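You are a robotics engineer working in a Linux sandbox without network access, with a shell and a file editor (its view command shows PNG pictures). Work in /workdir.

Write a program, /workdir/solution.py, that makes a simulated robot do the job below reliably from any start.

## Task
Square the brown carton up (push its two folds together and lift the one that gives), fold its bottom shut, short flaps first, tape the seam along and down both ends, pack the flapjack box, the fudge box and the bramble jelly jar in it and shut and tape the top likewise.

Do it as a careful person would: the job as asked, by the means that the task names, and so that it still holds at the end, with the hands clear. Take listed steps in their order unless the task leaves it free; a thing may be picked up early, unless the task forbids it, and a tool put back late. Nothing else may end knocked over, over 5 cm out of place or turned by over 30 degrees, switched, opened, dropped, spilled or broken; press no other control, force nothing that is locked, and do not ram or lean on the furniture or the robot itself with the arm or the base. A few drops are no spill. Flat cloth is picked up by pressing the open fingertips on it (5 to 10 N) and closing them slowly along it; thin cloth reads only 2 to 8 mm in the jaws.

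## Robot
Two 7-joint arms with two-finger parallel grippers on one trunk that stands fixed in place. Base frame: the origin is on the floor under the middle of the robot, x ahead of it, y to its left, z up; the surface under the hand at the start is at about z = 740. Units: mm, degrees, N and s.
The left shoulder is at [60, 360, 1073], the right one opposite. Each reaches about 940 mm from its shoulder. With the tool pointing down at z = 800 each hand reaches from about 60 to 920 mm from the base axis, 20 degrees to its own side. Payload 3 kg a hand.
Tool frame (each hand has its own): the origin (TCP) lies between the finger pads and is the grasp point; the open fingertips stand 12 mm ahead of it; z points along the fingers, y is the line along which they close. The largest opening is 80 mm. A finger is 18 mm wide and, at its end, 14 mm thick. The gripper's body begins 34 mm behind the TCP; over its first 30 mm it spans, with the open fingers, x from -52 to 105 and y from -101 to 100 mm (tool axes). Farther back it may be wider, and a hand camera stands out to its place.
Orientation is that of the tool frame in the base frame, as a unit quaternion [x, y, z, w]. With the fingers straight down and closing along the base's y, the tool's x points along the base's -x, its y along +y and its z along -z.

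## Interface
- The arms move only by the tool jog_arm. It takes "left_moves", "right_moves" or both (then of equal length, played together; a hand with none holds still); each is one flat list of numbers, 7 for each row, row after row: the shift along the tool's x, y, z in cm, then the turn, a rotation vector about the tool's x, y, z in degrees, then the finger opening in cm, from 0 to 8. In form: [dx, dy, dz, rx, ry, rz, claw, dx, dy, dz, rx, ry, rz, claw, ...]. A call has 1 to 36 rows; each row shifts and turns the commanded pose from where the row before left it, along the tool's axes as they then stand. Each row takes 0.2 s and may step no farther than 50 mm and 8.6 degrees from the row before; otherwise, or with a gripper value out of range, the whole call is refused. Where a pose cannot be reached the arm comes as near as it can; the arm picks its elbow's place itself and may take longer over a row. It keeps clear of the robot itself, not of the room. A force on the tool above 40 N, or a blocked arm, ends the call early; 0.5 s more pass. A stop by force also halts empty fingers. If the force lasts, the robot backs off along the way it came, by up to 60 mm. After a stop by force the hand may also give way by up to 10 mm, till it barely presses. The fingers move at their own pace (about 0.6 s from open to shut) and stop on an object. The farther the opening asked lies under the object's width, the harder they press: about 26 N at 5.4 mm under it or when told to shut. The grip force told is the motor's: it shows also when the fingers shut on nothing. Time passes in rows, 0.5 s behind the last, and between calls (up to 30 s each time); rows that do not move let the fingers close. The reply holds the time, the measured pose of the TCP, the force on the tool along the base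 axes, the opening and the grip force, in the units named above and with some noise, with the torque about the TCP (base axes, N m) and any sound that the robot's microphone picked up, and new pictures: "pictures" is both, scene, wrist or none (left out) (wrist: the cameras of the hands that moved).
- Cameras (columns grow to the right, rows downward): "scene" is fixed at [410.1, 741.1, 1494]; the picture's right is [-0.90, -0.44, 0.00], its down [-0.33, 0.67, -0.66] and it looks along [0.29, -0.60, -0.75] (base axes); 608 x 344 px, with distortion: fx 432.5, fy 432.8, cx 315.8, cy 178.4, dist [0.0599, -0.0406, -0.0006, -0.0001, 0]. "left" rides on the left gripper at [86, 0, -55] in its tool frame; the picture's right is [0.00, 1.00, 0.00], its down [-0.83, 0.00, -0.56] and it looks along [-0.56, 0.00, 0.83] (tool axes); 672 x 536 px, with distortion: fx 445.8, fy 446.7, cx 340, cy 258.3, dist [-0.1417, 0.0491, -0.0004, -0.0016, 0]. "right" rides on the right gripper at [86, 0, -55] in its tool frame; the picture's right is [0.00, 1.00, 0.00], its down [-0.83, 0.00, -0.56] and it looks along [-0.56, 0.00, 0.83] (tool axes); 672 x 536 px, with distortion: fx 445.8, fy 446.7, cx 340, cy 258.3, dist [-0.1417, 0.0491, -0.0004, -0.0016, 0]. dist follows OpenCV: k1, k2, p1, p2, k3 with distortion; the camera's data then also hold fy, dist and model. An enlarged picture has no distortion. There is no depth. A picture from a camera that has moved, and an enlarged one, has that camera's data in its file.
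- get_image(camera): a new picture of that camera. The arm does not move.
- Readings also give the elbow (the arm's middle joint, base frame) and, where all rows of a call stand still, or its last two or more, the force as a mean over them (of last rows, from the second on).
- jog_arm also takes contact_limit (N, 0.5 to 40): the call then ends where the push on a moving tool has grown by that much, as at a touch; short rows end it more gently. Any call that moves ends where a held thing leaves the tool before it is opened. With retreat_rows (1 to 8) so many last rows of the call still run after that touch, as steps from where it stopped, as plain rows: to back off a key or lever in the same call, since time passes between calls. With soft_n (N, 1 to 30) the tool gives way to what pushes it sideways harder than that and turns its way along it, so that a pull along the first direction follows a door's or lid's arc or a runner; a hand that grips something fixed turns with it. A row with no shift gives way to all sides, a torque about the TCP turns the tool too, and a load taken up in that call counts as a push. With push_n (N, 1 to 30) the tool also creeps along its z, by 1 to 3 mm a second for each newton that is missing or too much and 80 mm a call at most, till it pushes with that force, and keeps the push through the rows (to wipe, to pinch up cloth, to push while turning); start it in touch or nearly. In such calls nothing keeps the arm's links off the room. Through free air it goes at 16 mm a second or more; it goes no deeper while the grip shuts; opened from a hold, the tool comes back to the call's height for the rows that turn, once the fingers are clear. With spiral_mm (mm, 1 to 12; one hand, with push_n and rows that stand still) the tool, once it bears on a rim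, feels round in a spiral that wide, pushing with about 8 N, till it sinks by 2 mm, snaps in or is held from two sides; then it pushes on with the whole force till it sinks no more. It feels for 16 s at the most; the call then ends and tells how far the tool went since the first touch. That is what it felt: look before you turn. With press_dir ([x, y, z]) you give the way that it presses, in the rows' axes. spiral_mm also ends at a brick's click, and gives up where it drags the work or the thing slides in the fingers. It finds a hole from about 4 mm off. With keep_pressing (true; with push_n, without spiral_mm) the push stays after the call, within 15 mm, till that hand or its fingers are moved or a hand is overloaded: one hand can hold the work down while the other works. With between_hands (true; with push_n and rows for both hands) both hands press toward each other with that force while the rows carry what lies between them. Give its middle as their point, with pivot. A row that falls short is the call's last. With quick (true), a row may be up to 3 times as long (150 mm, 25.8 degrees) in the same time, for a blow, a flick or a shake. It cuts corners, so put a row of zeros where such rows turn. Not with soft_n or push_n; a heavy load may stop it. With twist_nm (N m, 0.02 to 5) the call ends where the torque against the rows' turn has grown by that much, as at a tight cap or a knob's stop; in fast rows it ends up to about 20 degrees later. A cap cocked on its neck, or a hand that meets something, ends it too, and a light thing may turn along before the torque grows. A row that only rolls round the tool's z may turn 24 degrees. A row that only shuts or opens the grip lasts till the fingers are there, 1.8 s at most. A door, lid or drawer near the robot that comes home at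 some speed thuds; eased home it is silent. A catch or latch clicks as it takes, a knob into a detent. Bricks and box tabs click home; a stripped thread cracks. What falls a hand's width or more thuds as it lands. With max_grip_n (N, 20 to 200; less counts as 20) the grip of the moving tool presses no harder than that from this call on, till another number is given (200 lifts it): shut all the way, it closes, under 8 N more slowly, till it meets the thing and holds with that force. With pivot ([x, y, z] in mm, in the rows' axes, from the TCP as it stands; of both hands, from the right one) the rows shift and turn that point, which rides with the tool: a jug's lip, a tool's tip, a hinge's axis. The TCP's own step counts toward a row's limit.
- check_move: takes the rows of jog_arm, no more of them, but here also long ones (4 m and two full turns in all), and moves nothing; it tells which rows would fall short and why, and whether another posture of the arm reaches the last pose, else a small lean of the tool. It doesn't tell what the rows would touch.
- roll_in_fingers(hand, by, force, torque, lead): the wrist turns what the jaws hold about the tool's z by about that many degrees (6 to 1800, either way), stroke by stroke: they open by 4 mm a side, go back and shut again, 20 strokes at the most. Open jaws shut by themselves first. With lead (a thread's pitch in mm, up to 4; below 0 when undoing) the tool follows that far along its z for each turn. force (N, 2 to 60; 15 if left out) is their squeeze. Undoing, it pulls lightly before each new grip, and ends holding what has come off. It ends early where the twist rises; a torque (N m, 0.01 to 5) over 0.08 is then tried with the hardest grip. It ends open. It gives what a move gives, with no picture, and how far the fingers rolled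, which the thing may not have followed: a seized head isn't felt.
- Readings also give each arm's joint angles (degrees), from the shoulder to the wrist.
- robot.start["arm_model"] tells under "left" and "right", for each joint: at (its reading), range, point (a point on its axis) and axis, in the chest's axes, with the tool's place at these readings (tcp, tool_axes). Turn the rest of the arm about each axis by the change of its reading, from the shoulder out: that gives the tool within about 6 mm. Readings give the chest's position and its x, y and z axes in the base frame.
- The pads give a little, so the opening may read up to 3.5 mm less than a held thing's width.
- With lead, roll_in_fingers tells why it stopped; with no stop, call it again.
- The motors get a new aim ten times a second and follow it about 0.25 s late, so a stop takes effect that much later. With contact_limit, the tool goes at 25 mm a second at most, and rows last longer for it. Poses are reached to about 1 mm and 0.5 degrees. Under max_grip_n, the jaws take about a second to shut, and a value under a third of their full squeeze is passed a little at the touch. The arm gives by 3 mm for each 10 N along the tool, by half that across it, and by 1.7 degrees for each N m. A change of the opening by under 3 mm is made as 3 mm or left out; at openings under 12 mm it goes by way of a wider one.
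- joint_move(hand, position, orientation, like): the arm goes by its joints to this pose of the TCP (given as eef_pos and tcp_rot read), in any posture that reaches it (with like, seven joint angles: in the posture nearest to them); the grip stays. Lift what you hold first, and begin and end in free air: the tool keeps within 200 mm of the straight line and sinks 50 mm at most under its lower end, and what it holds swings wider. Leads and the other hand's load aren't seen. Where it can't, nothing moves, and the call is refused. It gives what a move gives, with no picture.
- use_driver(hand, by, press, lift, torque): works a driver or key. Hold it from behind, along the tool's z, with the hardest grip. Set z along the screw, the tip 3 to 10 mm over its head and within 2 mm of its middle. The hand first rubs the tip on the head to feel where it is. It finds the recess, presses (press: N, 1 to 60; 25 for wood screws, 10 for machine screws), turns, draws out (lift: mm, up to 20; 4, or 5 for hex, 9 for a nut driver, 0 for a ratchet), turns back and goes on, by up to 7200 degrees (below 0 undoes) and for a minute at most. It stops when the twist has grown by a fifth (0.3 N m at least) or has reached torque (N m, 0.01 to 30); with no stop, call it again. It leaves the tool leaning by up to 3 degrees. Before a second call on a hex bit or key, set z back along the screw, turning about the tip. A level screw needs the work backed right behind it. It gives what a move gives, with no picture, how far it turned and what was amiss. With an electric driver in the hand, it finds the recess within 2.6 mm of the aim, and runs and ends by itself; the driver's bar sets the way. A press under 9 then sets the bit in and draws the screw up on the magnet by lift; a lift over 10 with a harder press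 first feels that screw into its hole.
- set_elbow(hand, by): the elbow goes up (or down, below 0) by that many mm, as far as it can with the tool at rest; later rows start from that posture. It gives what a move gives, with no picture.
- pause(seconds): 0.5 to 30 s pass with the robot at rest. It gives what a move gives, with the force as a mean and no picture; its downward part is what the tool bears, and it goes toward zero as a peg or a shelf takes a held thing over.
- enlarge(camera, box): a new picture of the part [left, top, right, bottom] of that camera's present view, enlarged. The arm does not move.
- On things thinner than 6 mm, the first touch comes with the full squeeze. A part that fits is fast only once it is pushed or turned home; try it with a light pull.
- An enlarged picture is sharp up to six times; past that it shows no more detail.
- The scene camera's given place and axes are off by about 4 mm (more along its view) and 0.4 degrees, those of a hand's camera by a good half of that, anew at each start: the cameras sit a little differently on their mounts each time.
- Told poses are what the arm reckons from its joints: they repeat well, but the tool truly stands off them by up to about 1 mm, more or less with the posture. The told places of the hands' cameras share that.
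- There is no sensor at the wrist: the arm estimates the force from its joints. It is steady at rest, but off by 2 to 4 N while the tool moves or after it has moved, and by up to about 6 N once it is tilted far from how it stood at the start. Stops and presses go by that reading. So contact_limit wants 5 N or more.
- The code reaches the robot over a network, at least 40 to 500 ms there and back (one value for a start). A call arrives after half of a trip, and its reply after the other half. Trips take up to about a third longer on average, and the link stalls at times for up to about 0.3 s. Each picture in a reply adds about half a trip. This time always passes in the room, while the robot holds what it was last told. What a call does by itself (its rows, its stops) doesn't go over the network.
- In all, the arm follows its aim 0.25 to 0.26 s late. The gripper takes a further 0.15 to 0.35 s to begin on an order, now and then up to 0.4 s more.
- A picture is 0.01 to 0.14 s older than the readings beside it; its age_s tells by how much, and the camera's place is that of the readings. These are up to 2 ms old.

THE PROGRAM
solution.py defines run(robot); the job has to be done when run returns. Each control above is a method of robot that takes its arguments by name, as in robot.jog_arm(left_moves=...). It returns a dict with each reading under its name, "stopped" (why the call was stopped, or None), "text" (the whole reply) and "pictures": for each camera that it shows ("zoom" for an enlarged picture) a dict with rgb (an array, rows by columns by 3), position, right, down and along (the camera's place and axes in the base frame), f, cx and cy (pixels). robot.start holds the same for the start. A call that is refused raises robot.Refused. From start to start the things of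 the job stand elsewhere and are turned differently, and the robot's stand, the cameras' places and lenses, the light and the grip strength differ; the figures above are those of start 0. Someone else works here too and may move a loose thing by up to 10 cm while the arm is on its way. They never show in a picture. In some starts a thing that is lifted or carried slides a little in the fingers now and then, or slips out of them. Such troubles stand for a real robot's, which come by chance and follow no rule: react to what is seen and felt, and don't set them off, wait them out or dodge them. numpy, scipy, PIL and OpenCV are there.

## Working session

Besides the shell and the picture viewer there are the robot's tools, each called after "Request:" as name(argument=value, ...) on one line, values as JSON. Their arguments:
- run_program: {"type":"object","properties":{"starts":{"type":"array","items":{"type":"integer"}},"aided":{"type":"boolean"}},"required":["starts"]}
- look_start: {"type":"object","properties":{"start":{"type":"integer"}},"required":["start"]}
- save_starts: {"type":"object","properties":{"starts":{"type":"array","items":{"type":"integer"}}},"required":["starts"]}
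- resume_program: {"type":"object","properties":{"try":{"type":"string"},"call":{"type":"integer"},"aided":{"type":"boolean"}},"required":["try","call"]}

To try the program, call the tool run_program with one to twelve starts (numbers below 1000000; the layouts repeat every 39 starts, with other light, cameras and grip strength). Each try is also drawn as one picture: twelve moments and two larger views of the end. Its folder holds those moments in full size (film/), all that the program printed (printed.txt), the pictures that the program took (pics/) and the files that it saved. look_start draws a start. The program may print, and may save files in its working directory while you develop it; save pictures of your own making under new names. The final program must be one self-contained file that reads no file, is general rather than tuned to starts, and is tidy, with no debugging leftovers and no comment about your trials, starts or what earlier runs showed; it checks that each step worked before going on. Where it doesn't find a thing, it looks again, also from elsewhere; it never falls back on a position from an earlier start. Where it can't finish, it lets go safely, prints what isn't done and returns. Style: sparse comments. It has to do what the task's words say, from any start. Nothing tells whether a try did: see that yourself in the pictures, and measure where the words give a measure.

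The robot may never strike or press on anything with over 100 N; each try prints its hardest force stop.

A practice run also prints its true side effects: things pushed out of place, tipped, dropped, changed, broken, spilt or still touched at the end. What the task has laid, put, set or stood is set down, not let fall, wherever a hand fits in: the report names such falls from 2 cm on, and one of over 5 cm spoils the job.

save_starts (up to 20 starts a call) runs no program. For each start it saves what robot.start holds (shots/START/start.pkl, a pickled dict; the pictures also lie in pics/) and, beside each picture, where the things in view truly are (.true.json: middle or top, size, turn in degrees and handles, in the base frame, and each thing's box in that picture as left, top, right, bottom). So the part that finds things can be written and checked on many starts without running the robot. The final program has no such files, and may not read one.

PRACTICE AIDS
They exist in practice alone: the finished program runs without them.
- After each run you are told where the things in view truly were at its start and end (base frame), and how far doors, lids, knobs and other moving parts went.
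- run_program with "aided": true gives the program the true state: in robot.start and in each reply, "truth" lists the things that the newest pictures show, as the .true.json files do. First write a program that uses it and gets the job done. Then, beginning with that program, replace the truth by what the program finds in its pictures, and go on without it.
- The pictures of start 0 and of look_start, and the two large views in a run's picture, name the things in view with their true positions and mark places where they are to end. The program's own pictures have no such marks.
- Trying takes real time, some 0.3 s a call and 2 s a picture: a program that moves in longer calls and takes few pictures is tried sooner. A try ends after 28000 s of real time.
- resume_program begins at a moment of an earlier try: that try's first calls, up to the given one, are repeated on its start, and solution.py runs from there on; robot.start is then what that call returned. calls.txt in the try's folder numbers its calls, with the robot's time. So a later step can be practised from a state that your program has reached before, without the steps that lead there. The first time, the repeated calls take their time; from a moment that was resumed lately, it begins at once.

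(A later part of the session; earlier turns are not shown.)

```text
truly, at the start (base frame, mm): brown carton middle [623.0, 123.0, 754.0], turned -90.0 degrees; flapjack box middle [581.0, 412.0, 772.0], turned 8.0 degrees; brown carton inside top [579.0, 123.0, 835.0], turned -90.0 degrees; fudge box middle [693.0, 354.0, 770.0], turned 87.0 degrees; bramble jelly jar middle [764.0, 394.0, 783.0], turned -103.0 degrees; brown carton back bottom flap middle [531.0, -37.0, 763.0], turned to 0.0 degrees (shut 90.0, open 0.0); brown carton left bottom flap middle [536.0, 158.0, 760.0], turned to 0.0 degrees (shut 90.0, open 0.0); brown carton back wall middle [623.0, -37.0, 763.0], turned to 178.0 degrees (shut 90.0, open 0.0); brown carton front bottom flap middle [532.0, 123.0, 754.0], turned to 0.0 degrees (shut 90.0, open 0.0); packing board middle [623.0, 23.0, 746.0], turned -90.0 degrees; brown carton left wall middle [624.0, 158.0, 760.0], turned to 2.0 degrees (shut 90.0, open 0.0); brown carton back top flap middle [714.0, -38.0, 763.0], turned to 0.0 degrees (shut 90.0, open 0.0); brown carton front top flap middle [715.0, 122.0, 754.0], turned to 0.0 degrees (shut 90.0, open 0.0); brown carton left top flap middle [711.0, 157.0, 760.0], turned to 0.0 degrees (shut 90.0, open 0.0)
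truly, at the end (base frame, mm): brown carton middle [588.0, 108.0, 804.0], turned -19.0 degrees; brown carton back top flap middle [550.0, -9.0, 855.0], turned to 90.1 degrees (shut 90.0, open 0.0); brown carton back wall middle [537.0, -47.0, 804.0], turned to 91.0 degrees (shut 90.0, open 0.0); brown carton left top flap middle [490.0, 56.0, 851.0], turned to 89.8 degrees (shut 90.0, open 0.0); blue tape gun middle [626.0, -278.0, 781.0], turned 4.0 degrees; brown carton right top flap middle [634.0, 5.0, 851.0], turned to 89.8 degrees (shut 90.0, open 0.0); brown carton front top flap middle [574.0, 70.0, 855.0], turned to 90.1 degrees (shut 90.0, open 0.0); brown carton left wall middle [452.0, 69.0, 804.0], turned to 89.0 degrees (shut 90.0, open 0.0); brown carton back bottom flap middle [550.0, -9.0, 754.0], turned to 90.0 degrees (shut 90.0, open 0.0); brown carton right wall middle [672.0, -8.0, 804.0], turned to 89.0 degrees (shut 90.0, open 0.0); brown carton left bottom flap middle [490.0, 56.0, 757.0], turned to 89.7 degrees (shut 90.0, open 0.0)
truly, parts that move: brown carton back bottom flap turns from 90 (shut) to 0 (open) degrees: 0 at the start, -105.9 to 90.3 on the way, 90 at the end; brown carton left bottom flap turns from 90 (shut) to 0 (open) degrees: 0 at the start, 0 to 109.6 on the way, 89.7 at the end; brown carton back wall turns from 90 (shut) to 0 (open) degrees: 178 at the start, 47.1 to 178 on the way, 91 at the end; brown carton front bottom flap turns from 90 (shut) to 0 (open) degrees: 0 at the start, -106.1 to 90.3 on the way, 90 at the end; brown carton left wall turns from 90 (shut) to 0 (open) degrees: 2 at the start, 2 to 132.9 on the way, 89 at the end; brown carton back top flap turns from 90 (shut) to 0 (open) degrees: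 0 at the start, -104 to 90.1 on the way, 90.1 at the end; brown carton front top flap turns from 90 (shut) to 0 (open) degrees: 0 at the start, -102.7 to 90.1 on the way, 90.1 at the end; brown carton left top flap turns from 90 (shut) to 0 (open) degrees: 0 at the start, 0 to 109.4 on the way, 89.8 at the end

start 84: the program ran to its end; ended at 721 s after 326 calls; force stops 1, the hardest at 43 N; side effects: none; picture: runs/059_start84/film.png
truly, at the start (base frame, mm): brown carton middle [636.0, 169.0, 754.0], turned -99.0 degrees; flapjack box middle [664.0, 380.0, 772.0], turned 147.0 degrees; brown carton inside top [592.0, 175.0, 835.0], turned -99.0 degrees; fudge box middle [522.0, 378.0, 770.0], turned -21.0 degrees; bramble jelly jar middle [775.0, 390.0, 783.0], turned 27.0 degrees; brown carton back wall middle [612.0, 11.0, 763.0], turned to 178.0 degrees (shut 90.0, open 0.0); brown carton back bottom flap middle [522.0, 24.0, 763.0], turned to 0.0 degrees (shut 90.0, open 0.0); packing board middle [632.0, 18.0, 746.0], turned -91.0 degrees; brown carton back top flap middle [702.0, -3.0, 763.0], turned to 0.0 degrees (shut 90.0, open 0.0); brown carton front bottom flap middle [545.0, 182.0, 754.0], turned to 0.0 degrees (shut 90.0, open 0.0); brown carton left wall middle [641.0, 203.0, 760.0], turned to 2.0 degrees (shut 90.0, open 0.0); brown carton left bottom flap middle [555.0, 216.0, 760.0], turned to 0.0 degrees (shut 90.0, open 0.0); brown carton front top flap middle [726.0, 155.0, 754.0], turned to 0.0 degrees (shut 90.0, open 0.0); brown carton left top flap middle [727.0, 190.0, 760.0], turned to 0.0 degrees (shut 90.0, open 0.0); blue tape gun middle [631.0, -285.0, 781.0], turned 4.0 degrees
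truly, at the end (base frame, mm): brown carton middle [575.0, 55.0, 804.0], turned -20.0 degrees; brown carton back top flap middle [529.0, -73.0, 884.0], turned to 44.2 degrees (shut 90.0, open 0.0); blue tape gun middle [630.0, -286.0, 781.0], turned 4.0 degrees; brown carton back wall middle [520.0, -100.0, 804.0], turned to 90.1 degrees (shut 90.0, open 0.0); brown carton right top flap middle [619.0, -48.0, 853.0], turned to 86.7 degrees (shut 90.0, open 0.0); brown carton left top flap middle [475.0, 3.0, 854.0], turned to 86.5 degrees (shut 90.0, open 0.0); brown carton front top flap middle [565.0, 29.0, 885.0], turned to 42.5 degrees (shut 90.0, open 0.0); brown carton back bottom flap middle [533.0, -61.0, 754.0], turned to 90.0 degrees (shut 90.0, open 0.0)
truly, parts that move: brown carton back wall turns from 90 (shut) to 0 (open) degrees: 178 at the start, 47.3 to 178 on the way, 90.1 at the end; brown carton back bottom flap turns from 90 (shut) to 0 (open) degrees: 0 at the start, -107.2 to 91.1 on the way, 90 at the end; brown carton back top flap turns from 90 (shut) to 0 (open) degrees: 0 at the start, -103.3 to 89.1 on the way, 44.2 at the end; brown carton front bottom flap turns from 90 (shut) to 0 (open) degrees: 0 at the start, -105.3 to 90.3 on the way, 90 at the end; brown carton left wall turns from 90 (shut) to 0 (open) degrees: 2 at the start, 2 to 132.7 on the way, 89.9 at the end; brown carton left bottom flap turns from 90 (shut) to 0 (open) degrees: 0 at the start, 0 to 111.9 on the way, 89.7 at the end; brown carton front top flap turns from 90 (shut) to 0 (open) degrees: 0 at the start, -104.1 to 88.3 on the way, 42.5 at the end; brown carton left top flap turns from 90 (shut) to 0 (open) degrees: 0 at the start, 0 to 109.7 on the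 way, 86.5 at the end
Stopped: a move was stopped in row 11 (right hand): the arm was blocked. Not done: tape the top.

start 86: the program ran to its end; ended at 668 s after 309 calls; force stops 0; side effects: none; picture: runs/059_start86/film.png
truly, at the start (base frame, mm): brown carton middle [722.0, 178.0, 754.0], turned -89.0 degrees; flapjack box middle [724.0, 437.0, 772.0], turned 2.0 degrees; brown carton inside top [678.0, 177.0, 835.0], turned -89.0 degrees; fudge box middle [601.0, 402.0, 770.0], turned -137.0 degrees; bramble jelly jar middle [811.0, 344.0, 783.0], turned -159.0 degrees; brown carton back bottom flap middle [632.0, 17.0, 763.0], turned to 0.0 degrees (shut 90.0, open 0.0); brown carton right bottom flap middle [637.0, -18.0, 757.0], turned to -0.0 degrees (shut 90.0, open 0.0); brown carton back wall middle [724.0, 18.0, 763.0], turned to 178.0 degrees (shut 90.0, open 0.0); packing board middle [723.0, 78.0, 746.0], turned -89.0 degrees; brown carton left bottom flap middle [634.0, 212.0, 760.0], turned to 0.0 degrees (shut 90.0, open 0.0); brown carton front bottom flap middle [631.0, 177.0, 754.0], turned to 0.0 degrees (shut 90.0, open 0.0); brown carton back top flap middle [815.0, 19.0, 763.0], turned to 0.0 degrees (shut 90.0, open 0.0); blue tape gun middle [729.0, -225.0, 781.0], turned 6.0 degrees; brown carton left wall middle [722.0, 213.0, 760.0], turned to 2.0 degrees (shut 90.0, open 0.0); brown carton front top flap middle [813.0, 179.0, 754.0], turned to 0.0 degrees (shut 90.0, open 0.0); brown carton left top flap middle [809.0, 214.0, 760.0], turned to 0.0 degrees (shut 90.0, open 0.0)
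truly, at the end (base frame, mm): brown carton middle [639.0, 164.0, 804.0], turned -19.0 degrees; brown carton back top flap middle [604.0, 47.0, 855.0], turned to 89.9 degrees (shut 90.0, open 0.0); brown carton back wall middle [590.0, 8.0, 804.0], turned to 91.9 degrees (shut 90.0, open 0.0); brown carton left top flap middle [543.0, 113.0, 851.0], turned to 89.7 degrees (shut 90.0, open 0.0); blue tape gun middle [729.0, -220.0, 781.0], turned 5.0 degrees
truly, parts that move: brown carton back bottom flap turns from 90 (shut) to 0 (open) degrees: 0 at the start, -105.4 to 90.5 on the way, 90 at the end; brown carton right bottom flap turns from 90 (shut) to 0 (open) degrees: -0 at the start, -0 to 113.1 on the way, 89.7 at the end; brown carton back wall turns from 90 (shut) to 0 (open) degrees: 178 at the start, 46.7 to 178 on the way, 91.9 at the end; brown carton left bottom flap turns from 90 (shut) to 0 (open) degrees: 0 at the start, 0 to 109.1 on the way, 89.7 at the end; brown carton front bottom flap turns from 90 (shut) to 0 (open) degrees: 0 at the start, -106.4 to 90.3 on the way, 90 at the end; brown carton back top flap turns from 90 (shut) to 0 (open) degrees: 0 at the start, -103.6 to 90 on the way, 89.9 at the end; brown carton left wall turns from 90 (shut) to 0 (open) degrees: 2 at the start, 2 to 133.3 on the way, 88.1 at the end; brown carton front top flap turns from 90 (shut) to 0 (open) degrees: 0 at the start, -103.3 to 90 on the way, 90 at the end

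start 89: the program ran to its end; ended at 766 s after 335 calls; force stops 0; side effects: none; picture: runs/059_start89/film.png
truly, at the start (base frame, mm): brown carton middle [622.0, 102.0, 754.0], turned -90.0 degrees; flapjack box middle [533.0, 375.0, 772.0], turned 178.0 degrees; brown carton inside top [577.0, 101.0, 835.0], turned -90.0 degrees; fudge box middle [526.0, 273.0, 770.0], turned 31.0 degrees; bramble jelly jar middle [686.0, 319.0, 783.0], turned -177.0 degrees; brown carton back bottom flap middle [531.0, -58.0, 763.0], turned to 0.0 degrees (shut 90.0, open 0.0); brown carton back wall middle [622.0, -58.0, 763.0], turned to 178.0 degrees (shut 90.0, open 0.0); packing board middle [622.0, 2.0, 746.0], turned -90.0 degrees; brown carton front bottom flap middle [531.0, 101.0, 754.0], turned to 0.0 degrees (shut 90.0, open 0.0); brown carton left bottom flap middle [534.0, 137.0, 760.0], turned to 0.0 degrees (shut 90.0, open 0.0); brown carton back top flap middle [713.0, -58.0, 763.0], turned to 0.0 degrees (shut 90.0, open 0.0); brown carton left wall middle [622.0, 137.0, 760.0], turned to 2.0 degrees (shut 90.0, open 0.0); blue tape gun middle [626.0, -301.0, 781.0], turned 5.0 degrees; brown carton front top flap middle [713.0, 102.0, 754.0], turned to 0.0 degrees (shut 90.0, open 0.0); brown carton left top flap middle [709.0, 137.0, 760.0], turned to 0.0 degrees (shut 90.0, open 0.0)
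truly, at the end (base frame, mm): brown carton middle [619.0, 83.0, 804.0], turned -24.0 degrees; brown carton back top flap middle [572.0, -30.0, 855.0], turned to 90.0 degrees (shut 90.0, open 0.0); brown carton back wall middle [555.0, -68.0, 804.0], turned to 90.7 degrees (shut 90.0, open 0.0); brown carton left top flap middle [518.0, 39.0, 851.0], turned to 89.7 degrees (shut 90.0, open 0.0); blue tape gun middle [626.0, -300.0, 781.0], turned 5.0 degrees; brown carton right top flap middle [657.0, -23.0, 851.0], turned to 89.7 degrees (shut 90.0, open 0.0); brown carton front top flap middle [603.0, 46.0, 855.0], turned to 90.0 degrees (shut 90.0, open 0.0); brown carton left wall middle [480.0, 55.0, 804.0], turned to 89.3 degrees (shut 90.0, open 0.0); brown carton back bottom flap middle [572.0, -30.0, 754.0], turned to 90.0 degrees (shut 90.0, open 0.0); brown carton right wall middle [694.0, -39.0, 804.0], turned to 89.3 degrees (shut 90.0, open 0.0); brown carton left bottom flap middle [518.0, 39.0, 757.0], turned to 89.7 degrees (shut 90.0, open 0.0)
truly, parts that move: brown carton back bottom flap turns from 90 (shut) to 0 (open) degrees: 0 at the start, -105.7 to 91 on the way, 90 at the end; brown carton back wall turns from 90 (shut) to 0 (open) degrees: 178 at the start, 46.7 to 178 on the way, 90.7 at the end; brown carton front bottom flap turns from 90 (shut) to 0 (open) degrees: 0 at the start, -106.8 to 90.3 on the way, 90 at the end; brown carton left bottom flap turns from 90 (shut) to 0 (open) degrees: 0 at the start, 0 to 111.7 on the way, 89.7 at the end; brown carton back top flap turns from 90 (shut) to 0 (open) degrees: 0 at the start, -104 to 90.1 on the way, 90 at the end; brown carton left wall turns from 90 (shut) to 0 (open) degrees: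 2 at the start, 2 to 133.3 on the way, 89.3 at the end; brown carton front top flap turns from 90 (shut) to 0 (open) degrees: 0 at the start, -102.8 to 90 on the way, 90 at the end; brown carton left top flap turns from 90 (shut) to 0 (open) degrees: 0 at the start, 0 to 111.9 on the way, 89.7 at the end

start 93: the program ran to its end; ended at 702 s after 278 calls; force stops 2, the hardest at 48 N; side effects: treat box right top is still touched; picture: runs/059_start93/film.png
truly, at the start (base frame, mm): brown carton middle [630.0, 139.0, 754.0], turned -90.0 degrees; flapjack box middle [610.0, 390.0, 772.0], turned -113.0 degrees; brown carton inside top [585.0, 139.0, 835.0], turned -90.0 degrees; fudge box middle [500.0, 307.0, 770.0], turned 67.0 degrees; bramble jelly jar middle [720.0, 429.0, 783.0], turned 38.0 degrees; brown carton back wall middle [629.0, -21.0, 763.0], turned to 178.0 degrees (shut 90.0, open 0.0); brown carton back top flap middle [720.0, -21.0, 763.0], turned to 0.0 degrees (shut 90.0, open 0.0); packing board middle [629.0, 39.0, 746.0], turned -90.0 degrees; brown carton back bottom flap middle [538.0, -20.0, 763.0], turned to 0.0 degrees (shut 90.0, open 0.0); brown carton front top flap middle [721.0, 138.0, 754.0], turned to 0.0 degrees (shut 90.0, open 0.0); brown carton left wall middle [630.0, 174.0, 760.0], turned to 2.0 degrees (shut 90.0, open 0.0); brown carton left top flap middle [717.0, 174.0, 760.0], turned to 0.0 degrees (shut 90.0, open 0.0); brown carton front bottom flap middle [538.0, 139.0, 754.0], turned to 0.0 degrees (shut 90.0, open 0.0); blue tape gun middle [631.0, -264.0, 781.0], turned 5.0 degrees; brown carton left bottom flap middle [542.0, 175.0, 760.0], turned to 0.0 degrees (shut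 90.0, open 0.0); carton leaflet middle [949.0, 193.0, 873.0], turned -90.0 degrees
truly, at the end (base frame, mm): brown carton middle [416.0, 425.0, 872.0], turned 120.0 degrees; flapjack box middle [500.0, 458.0, 866.0], turned -165.0 degrees; fudge box middle [531.0, 416.0, 808.0], turned 15.0 degrees; bramble jelly jar middle [430.0, 462.0, 896.0], turned -123.0 degrees; brown carton right top flap middle [448.0, 471.0, 1047.0], turned to -45.3 degrees (shut 90.0, open 0.0); brown carton right wall middle [454.0, 513.0, 978.0], turned to 89.4 degrees (shut 90.0, open 0.0); brown carton right bottom flap middle [466.0, 526.0, 918.0], turned to 89.7 degrees (shut 90.0, open 0.0); brown carton back top flap middle [606.0, 417.0, 963.0], turned to -57.9 degrees (shut 90.0, open 0.0); brown carton front top flap middle [387.0, 361.0, 909.0], turned to -58.1 degrees (shut 90.0, open 0.0); brown carton back wall middle [570.0, 465.0, 910.0], turned to 90.6 degrees (shut 90.0, open 0.0); brown carton back bottom flap middle [529.0, 495.0, 869.0], turned to 89.8 degrees (shut 90.0, open 0.0); brown carton front bottom flap middle [452.0, 474.0, 849.0], turned to 89.9 degrees (shut 90.0, open 0.0); brown carton left bottom flap middle [516.0, 437.0, 805.0], turned to 89.7 degrees (shut 90.0, open 0.0); brown carton left wall middle [532.0, 377.0, 804.0], turned to 89.4 degrees (shut 90.0, open 0.0)
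truly, parts that move: brown carton back wall turns from 90 (shut) to 0 (open) degrees: 178 at the start, 47.1 to 178 on the way, 90.6 at the end; brown carton back top flap turns from 90 (shut) to 0 (open) degrees: 0 at the start, -103.6 to 1.9 on the way, -57.9 at the end; brown carton back bottom flap turns from 90 (shut) to 0 (open) degrees: 0 at the start, -105.1 to 90.3 on the way, 89.8 at the end; brown carton front top flap turns from 90 (shut) to 0 (open) degrees: 0 at the start, -103.9 to 1.3 on the way, -58.1 at the end; brown carton left wall turns from 90 (shut) to 0 (open) degrees: 2 at the start, 2 to 132.9 on the way, 89.4 at the end; brown carton left top flap turns from 90 (shut) to 0 (open) degrees: 0 at the start, 0 to 59 on the way, 29.3 at the end; brown carton front bottom flap turns from 90 (shut) to 0 (open) degrees: 0 at the start, -106.5 to 90.3 on the way, 89.9 at the end; brown carton left bottom flap turns from 90 (shut) to 0 (open) degrees: 0 at the start, 0 to 109.3 on the way, 89.7 at the end
Stopped: a move was stopped in row 11 (left hand): the force on the tool passed its limit at 40 N (the readings are from after the stop). Not done: fold the top shut, tape the top.

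start 95: the program ran to its end; ended at 735 s after 297 calls; force stops 0; side effects: none; picture: runs/059_start95/film.png
truly, at the start (base frame, mm): brown carton middle [731.0, 119.0, 754.0], turned -90.0 degrees; flapjack box middle [721.0, 362.0, 772.0], turned -158.0 degrees; brown carton inside top [686.0, 119.0, 835.0], turned -90.0 degrees; fudge box middle [604.0, 302.0, 770.0], turned 121.0 degrees; bramble jelly jar middle [839.0, 352.0, 783.0], turned 59.0 degrees; brown carton back bottom flap middle [639.0, -41.0, 763.0], turned to 0.0 degrees (shut 90.0, open 0.0); brown carton back wall middle [730.0, -41.0, 763.0], turned to 178.0 degrees (shut 90.0, open 0.0); blue tape gun middle [733.0, -284.0, 781.0], turned 5.0 degrees; brown carton back top flap middle [821.0, -41.0, 763.0], turned to 0.0 degrees (shut 90.0, open 0.0); packing board middle [730.0, 19.0, 746.0], turned -90.0 degrees; brown carton front bottom flap middle [639.0, 119.0, 754.0], turned to 0.0 degrees (shut 90.0, open 0.0); brown carton left bottom flap middle [643.0, 154.0, 760.0], turned to 0.0 degrees (shut 90.0, open 0.0); brown carton left wall middle [731.0, 154.0, 760.0], turned to 2.0 degrees (shut 90.0, open 0.0); brown carton front top flap middle [822.0, 118.0, 754.0], turned to 0.0 degrees (shut 90.0, open 0.0)
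truly, at the end (base frame, mm): brown carton middle [673.0, 105.0, 804.0], turned -19.0 degrees; apple middle [424.0, 774.0, 891.0], turned -2.0 degrees; orange middle [431.0, 728.0, 832.0], turned -86.0 degrees; mandarin middle [489.0, 778.0, 878.0], turned 160.0 degrees; apple middle [498.0, 754.0, 827.0], turned -160.0 degrees; brown carton back top flap middle [635.0, -12.0, 855.0], turned to 89.9 degrees (shut 90.0, open 0.0); brown carton back wall middle [622.0, -50.0, 804.0], turned to 91.2 degrees (shut 90.0, open 0.0); fruit bowl middle [450.0, 789.0, 817.0], turned 180.0 degrees; brown carton left top flap middle [576.0, 54.0, 851.0], turned to 89.7 degrees (shut 90.0, open 0.0); lemon middle [449.0, 786.0, 807.0], turned 52.0 degrees; blue tape gun middle [732.0, -279.0, 781.0], turned 5.0 degrees; brown carton left wall middle [537.0, 66.0, 804.0], turned to 88.8 degrees (shut 90.0, open 0.0); brown carton right top flap middle [719.0, 1.0, 851.0], turned to 89.7 degrees (shut 90.0, open 0.0)
truly, parts that move: brown carton back bottom flap turns from 90 (shut) to 0 (open) degrees: 0 at the start, -104.9 to 90.6 on the way, 90 at the end; brown carton back wall turns from 90 (shut) to 0 (open) degrees: 178 at the start, 47 to 178 on the way, 91.2 at the end; brown carton back top flap turns from 90 (shut) to 0 (open) degrees: 0 at the start, -104.4 to 90 on the way, 89.9 at the end; brown carton front bottom flap turns from 90 (shut) to 0 (open) degrees: 0 at the start, -106.1 to 90.3 on the way, 90 at the end; brown carton left bottom flap turns from 90 (shut) to 0 (open) degrees: 0 at the start, 0 to 108.3 on the way, 89.7 at the end; brown carton left wall turns from 90 (shut) to 0 (open) degrees: 2 at the start, 2 to 133 on the way, 88.8 at the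 end; brown carton front top flap turns from 90 (shut) to 0 (open) degrees: 0 at the start, -104.5 to 90 on the way, 90 at the end; brown carton left top flap turns from 90 (shut) to 0 (open) degrees: 0 at the start, 0 to 109.4 on the way, 89.7 at the end

start 98: the program ran to its end; ended at 730 s after 323 calls; force stops 0; side effects: none; picture: runs/059_start98/film.png
truly, at the start (base frame, mm): brown carton middle [729.0, 121.0, 754.0], turned -89.0 degrees; flapjack box middle [713.0, 406.0, 772.0], turned 146.0 degrees; brown carton inside top [684.0, 120.0, 835.0], turned -89.0 degrees; fudge box middle [597.0, 361.0, 770.0], turned -63.0 degrees; bramble jelly jar middle [801.0, 291.0, 783.0], turned -88.0 degrees; brown carton back bottom flap middle [640.0, -41.0, 763.0], turned to 0.0 degrees (shut 90.0, open 0.0); brown carton right bottom flap middle [645.0, -76.0, 757.0], turned to -0.0 degrees (shut 90.0, open 0.0); brown carton back wall middle [732.0, -39.0, 763.0], turned to 178.0 degrees (shut 90.0, open 0.0); brown carton front bottom flap middle [637.0, 119.0, 754.0], turned to 0.0 degrees (shut 90.0, open 0.0); packing board middle [731.0, 21.0, 746.0], turned -89.0 degrees; brown carton left bottom flap middle [641.0, 154.0, 760.0], turned to 0.0 degrees (shut 90.0, open 0.0); brown carton back top flap middle [823.0, -38.0, 763.0], turned to 0.0 degrees (shut 90.0, open 0.0); brown carton left wall middle [728.0, 156.0, 760.0], turned to 2.0 degrees (shut 90.0, open 0.0); blue tape gun middle [740.0, -282.0, 781.0], turned 6.0 degrees; brown carton front top flap middle [820.0, 122.0, 754.0], turned to 0.0 degrees (shut 90.0, open 0.0); brown carton left top flap middle [816.0, 157.0, 760.0], turned to 0.0 degrees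 (shut 90.0, open 0.0)
truly, at the end (base frame, mm): brown carton middle [650.0, 107.0, 804.0], turned -17.0 degrees; brown carton back top flap middle [614.0, -10.0, 855.0], turned to 89.9 degrees (shut 90.0, open 0.0); brown carton back wall middle [602.0, -49.0, 804.0], turned to 90.2 degrees (shut 90.0, open 0.0); brown carton left top flap middle [553.0, 51.0, 851.0], turned to 89.7 degrees (shut 90.0, open 0.0); brown carton left wall middle [514.0, 63.0, 804.0], turned to 89.8 degrees (shut 90.0, open 0.0); brown carton right top flap middle [699.0, 7.0, 851.0], turned to 89.7 degrees (shut 90.0, open 0.0); blue tape gun middle [740.0, -276.0, 781.0], turned 6.0 degrees; brown carton front top flap middle [638.0, 68.0, 855.0], turned to 90.0 degrees (shut 90.0, open 0.0)
truly, parts that move: brown carton back bottom flap turns from 90 (shut) to 0 (open) degrees: 0 at the start, -105.6 to 90.3 on the way, 90 at the end; brown carton right bottom flap turns from 90 (shut) to 0 (open) degrees: -0 at the start, -0 to 111.8 on the way, 89.7 at the end; brown carton back wall turns from 90 (shut) to 0 (open) degrees: 178 at the start, 47.2 to 178 on the way, 90.2 at the end; brown carton front bottom flap turns from 90 (shut) to 0 (open) degrees: 0 at the start, -105.5 to 90.3 on the way, 90 at the end; brown carton left bottom flap turns from 90 (shut) to 0 (open) degrees: 0 at the start, 0 to 109.1 on the way, 89.7 at the end; brown carton back top flap turns from 90 (shut) to 0 (open) degrees: 0 at the start, -103.6 to 90 on the way, 89.9 at the end; brown carton left wall turns from 90 (shut) to 0 (open) degrees: 2 at the start, 2 to 132.8 on the way, 89.8 at the end; brown carton front top flap turns from 90 (shut) to 0 (open) degrees: 0 at the start, -102.5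 to 90.1 on the way, 90 at the end

start 106: the program ran to its end; ended at 769 s after 346 calls; force stops 0; side effects: none; picture: runs/059_start106/film.png
truly, at the start (base frame, mm): brown carton middle [571.0, 149.0, 754.0], turned -90.0 degrees; flapjack box middle [565.0, 413.0, 772.0], turned 34.0 degrees; brown carton inside top [527.0, 149.0, 835.0], turned -90.0 degrees; fudge box middle [431.0, 345.0, 770.0], turned -49.0 degrees; bramble jelly jar middle [579.0, 304.0, 783.0], turned 102.0 degrees; brown carton back top flap middle [663.0, -11.0, 763.0], turned to 0.0 degrees (shut 90.0, open 0.0); brown carton back wall middle [572.0, -11.0, 763.0], turned to 178.0 degrees (shut 90.0, open 0.0); packing board middle [572.0, 49.0, 746.0], turned -90.0 degrees; brown carton front top flap middle [663.0, 149.0, 754.0], turned to 0.0 degrees (shut 90.0, open 0.0); brown carton back bottom flap middle [481.0, -11.0, 763.0], turned to 0.0 degrees (shut 90.0, open 0.0); brown carton left top flap middle [659.0, 184.0, 760.0], turned to 0.0 degrees (shut 90.0, open 0.0); brown carton left wall middle [571.0, 184.0, 760.0], turned to 2.0 degrees (shut 90.0, open 0.0); blue tape gun middle [577.0, -254.0, 781.0], turned 5.0 degrees; brown carton front bottom flap middle [480.0, 149.0, 754.0], turned to 0.0 degrees (shut 90.0, open 0.0); brown carton left bottom flap middle [484.0, 184.0, 760.0], turned to 0.0 degrees (shut 90.0, open 0.0); carton leaflet middle [896.0, 234.0, 873.0], turned -82.0 degrees
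truly, at the end (base frame, mm): brown carton middle [529.0, 136.0, 804.0], turned -11.0 degrees; brown carton back top flap middle [505.0, 15.0, 855.0], turned to 90.0 degrees (shut 90.0, open 0.0); brown carton back wall middle [497.0, -25.0, 804.0], turned to 90.1 degrees (shut 90.0, open 0.0); blue tape gun middle [577.0, -252.0, 781.0], turned 5.0 degrees; brown carton left top flap middle [438.0, 71.0, 851.0], turned to 89.8 degrees (shut 90.0, open 0.0); brown carton right top flap middle [588.0, 41.0, 851.0], turned to 89.8 degrees (shut 90.0, open 0.0); brown carton front top flap middle [521.0, 96.0, 855.0], turned to 90.1 degrees (shut 90.0, open 0.0); brown carton left wall middle [398.0, 79.0, 804.0], turned to 89.9 degrees (shut 90.0, open 0.0); brown carton back bottom flap middle [505.0, 15.0, 754.0], turned to 90.0 degrees (shut 90.0, open 0.0); brown carton right wall middle [628.0, 32.0, 804.0], turned to 89.9 degrees (shut 90.0, open 0.0)
truly, parts that move: brown carton back top flap turns from 90 (shut) to 0 (open) degrees: 0 at the start, -104.3 to 90.1 on the way, 90 at the end; brown carton back wall turns from 90 (shut) to 0 (open) degrees: 178 at the start, 47.1 to 178 on the way, 90.1 at the end; brown carton front top flap turns from 90 (shut) to 0 (open) degrees: 0 at the start, -104.3 to 90.1 on the way, 90.1 at the end; brown carton back bottom flap turns from 90 (shut) to 0 (open) degrees: 0 at the start, -106 to 91.1 on the way, 90 at the end; brown carton left top flap turns from 90 (shut) to 0 (open) degrees: 0 at the start, 0 to 110.4 on the way, 89.8 at the end; brown carton left wall turns from 90 (shut) to 0 (open) degrees: 2 at the start, 2 to 132.9 on the way, 89.9 at the end; brown carton front bottom flap turns from 90 (shut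) to 0 (open) degrees: 0 at the start, -106.6 to 90.3 on the way, 90 at the end; brown carton left bottom flap turns from 90 (shut) to 0 (open) degrees: 0 at the start, 0 to 110.7 on the way, 89.7 at the end

start 116: the program ran to its end; ended at 739 s after 304 calls; force stops 0; side effects: none; picture: runs/059_start116/film.png
truly, at the start (base frame, mm): brown carton middle [611.0, -340.0, 754.0], turned -135.0 degrees; flapjack box middle [840.0, -182.0, 772.0], turned -73.0 degrees; brown carton inside top [579.0, -308.0, 835.0], turned -135.0 degrees; fudge box middle [650.0, -142.0, 770.0], turned 151.0 degrees; bramble jelly jar middle [789.0, -316.0, 783.0], turned 132.0 degrees; brown carton right wall middle [472.0, -477.0, 757.0], turned to 2.0 degrees (shut 90.0, open 0.0); brown carton right bottom flap middle [410.0, -415.0, 757.0], turned to -0.0 degrees (shut 90.0, open 0.0); brown carton back wall middle [497.0, -453.0, 763.0], turned to 178.0 degrees (shut 90.0, open 0.0); brown carton back bottom flap middle [433.0, -388.0, 763.0], turned to 0.0 degrees (shut 90.0, open 0.0); blue tape gun middle [327.0, -626.0, 781.0], turned -40.0 degrees; brown carton right top flap middle [534.0, -539.0, 757.0], turned to -0.0 degrees (shut 90.0, open 0.0); brown carton back top flap middle [561.0, -518.0, 763.0], turned to 0.0 degrees (shut 90.0, open 0.0); packing board middle [540.0, -410.0, 746.0], turned -135.0 degrees; brown carton front bottom flap middle [546.0, -275.0, 754.0], turned to 0.0 degrees (shut 90.0, open 0.0); brown carton left bottom flap middle [574.0, -253.0, 760.0], turned to 0.0 degrees (shut 90.0, open 0.0); brown carton left wall middle [636.0, -315.0, 760.0], turned to 2.0 degrees (shut 90.0, open 0.0)
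truly, at the end (base frame, mm): brown carton middle [542.0, -186.0, 883.0], turned 177.0 degrees; flapjack box middle [840.0, -182.0, 772.0], turned -73.0 degrees; brown carton inside top [538.0, -268.0, 928.0], turned 177.0 degrees; fudge box middle [703.0, -64.0, 770.0], turned 179.0 degrees; bramble jelly jar middle [789.0, -315.0, 783.0], turned 132.0 degrees; blue tape gun middle [341.0, -629.0, 781.0], turned -39.0 degrees; brown carton back wall middle [531.0, -349.0, 883.0], turned to 90.8 degrees (shut 90.0, open 0.0); brown carton back bottom flap middle [533.0, -309.0, 934.0], turned to 90.1 degrees (shut 90.0, open 0.0); brown carton right bottom flap middle [460.0, -264.0, 930.0], turned to 89.9 degrees (shut 90.0, open 0.0); brown carton right wall middle [420.0, -261.0, 883.0], turned to 89.2 degrees (shut 90.0, open 0.0); brown carton back top flap middle [531.0, -349.0, 792.0], turned to 1.1 degrees (shut 90.0, open 0.0); packing board middle [539.0, -410.0, 746.0], turned -135.0 degrees; brown carton left bottom flap middle [613.0, -272.0, 930.0], turned to 89.9 degrees (shut 90.0, open 0.0); brown carton front bottom flap middle [540.0, -227.0, 934.0], turned to 90.2 degrees (shut 90.0, open 0.0); brown carton right top flap middle [420.0, -261.0, 796.0], turned to 0.3 degrees (shut 90.0, open 0.0)
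truly, parts that move: brown carton right wall turns from 90 (shut) to 0 (open) degrees: 2 at the start, 2 to 132.3 on the way, 89.2 at the end; brown carton right bottom flap turns from 90 (shut) to 0 (open) degrees: -0 at the start, -0 to 109.1 on the way, 89.9 at the end; brown carton back wall turns from 90 (shut) to 0 (open) degrees: 178 at the start, 47.7 to 178 on the way, 90.8 at the end; brown carton back bottom flap turns from 90 (shut) to 0 (open) degrees: 0 at the start, -106.2 to 90.9 on the way, 90.1 at the end; brown carton right top flap turns from 90 (shut) to 0 (open) degrees: -0 at the start, -0 to 0.5 on the way, 0.3 at the end; brown carton back top flap turns from 90 (shut) to 0 (open) degrees: 0 at the start, -0.1 to 1.8 on the way, 1.1 at the end; brown carton front bottom flap turns from 90 (shut) to 0 (open) degrees: 0 at the start, -104.8 to 90.3 on the way, 90.2 at the end; brown carton left bottom flap turns from 90 (shut) to 0 (open) degrees: 0 at the start, 0 to 111.4 on the way, 89.9 at the end
Stopped: the tape does not lie along the seam and down both ends. Not done: tape the bottom, turn the carton over, pack the flapjack box, pack the fudge box, pack the bramble jelly jar, fold the top shut, tape the top.
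```

```bash
cd /workdir; wc -l src/*; ls -d */059* 2>/dev/null | head -20
```

```text
  173 src/10_geom.py
  166 src/20_arm.py
  167 src/30_bot.py
  149 src/35_things.py
  294 src/40_vision.py
  914 src/50_job.py
 1863 total
runs/059_start103
runs/059_start106
runs/059_start116
runs/059_start80
runs/059_start82
runs/059_start84
runs/059_start86
runs/059_start87
runs/059_start89
runs/059_start93
runs/059_start95
runs/059_start98
```

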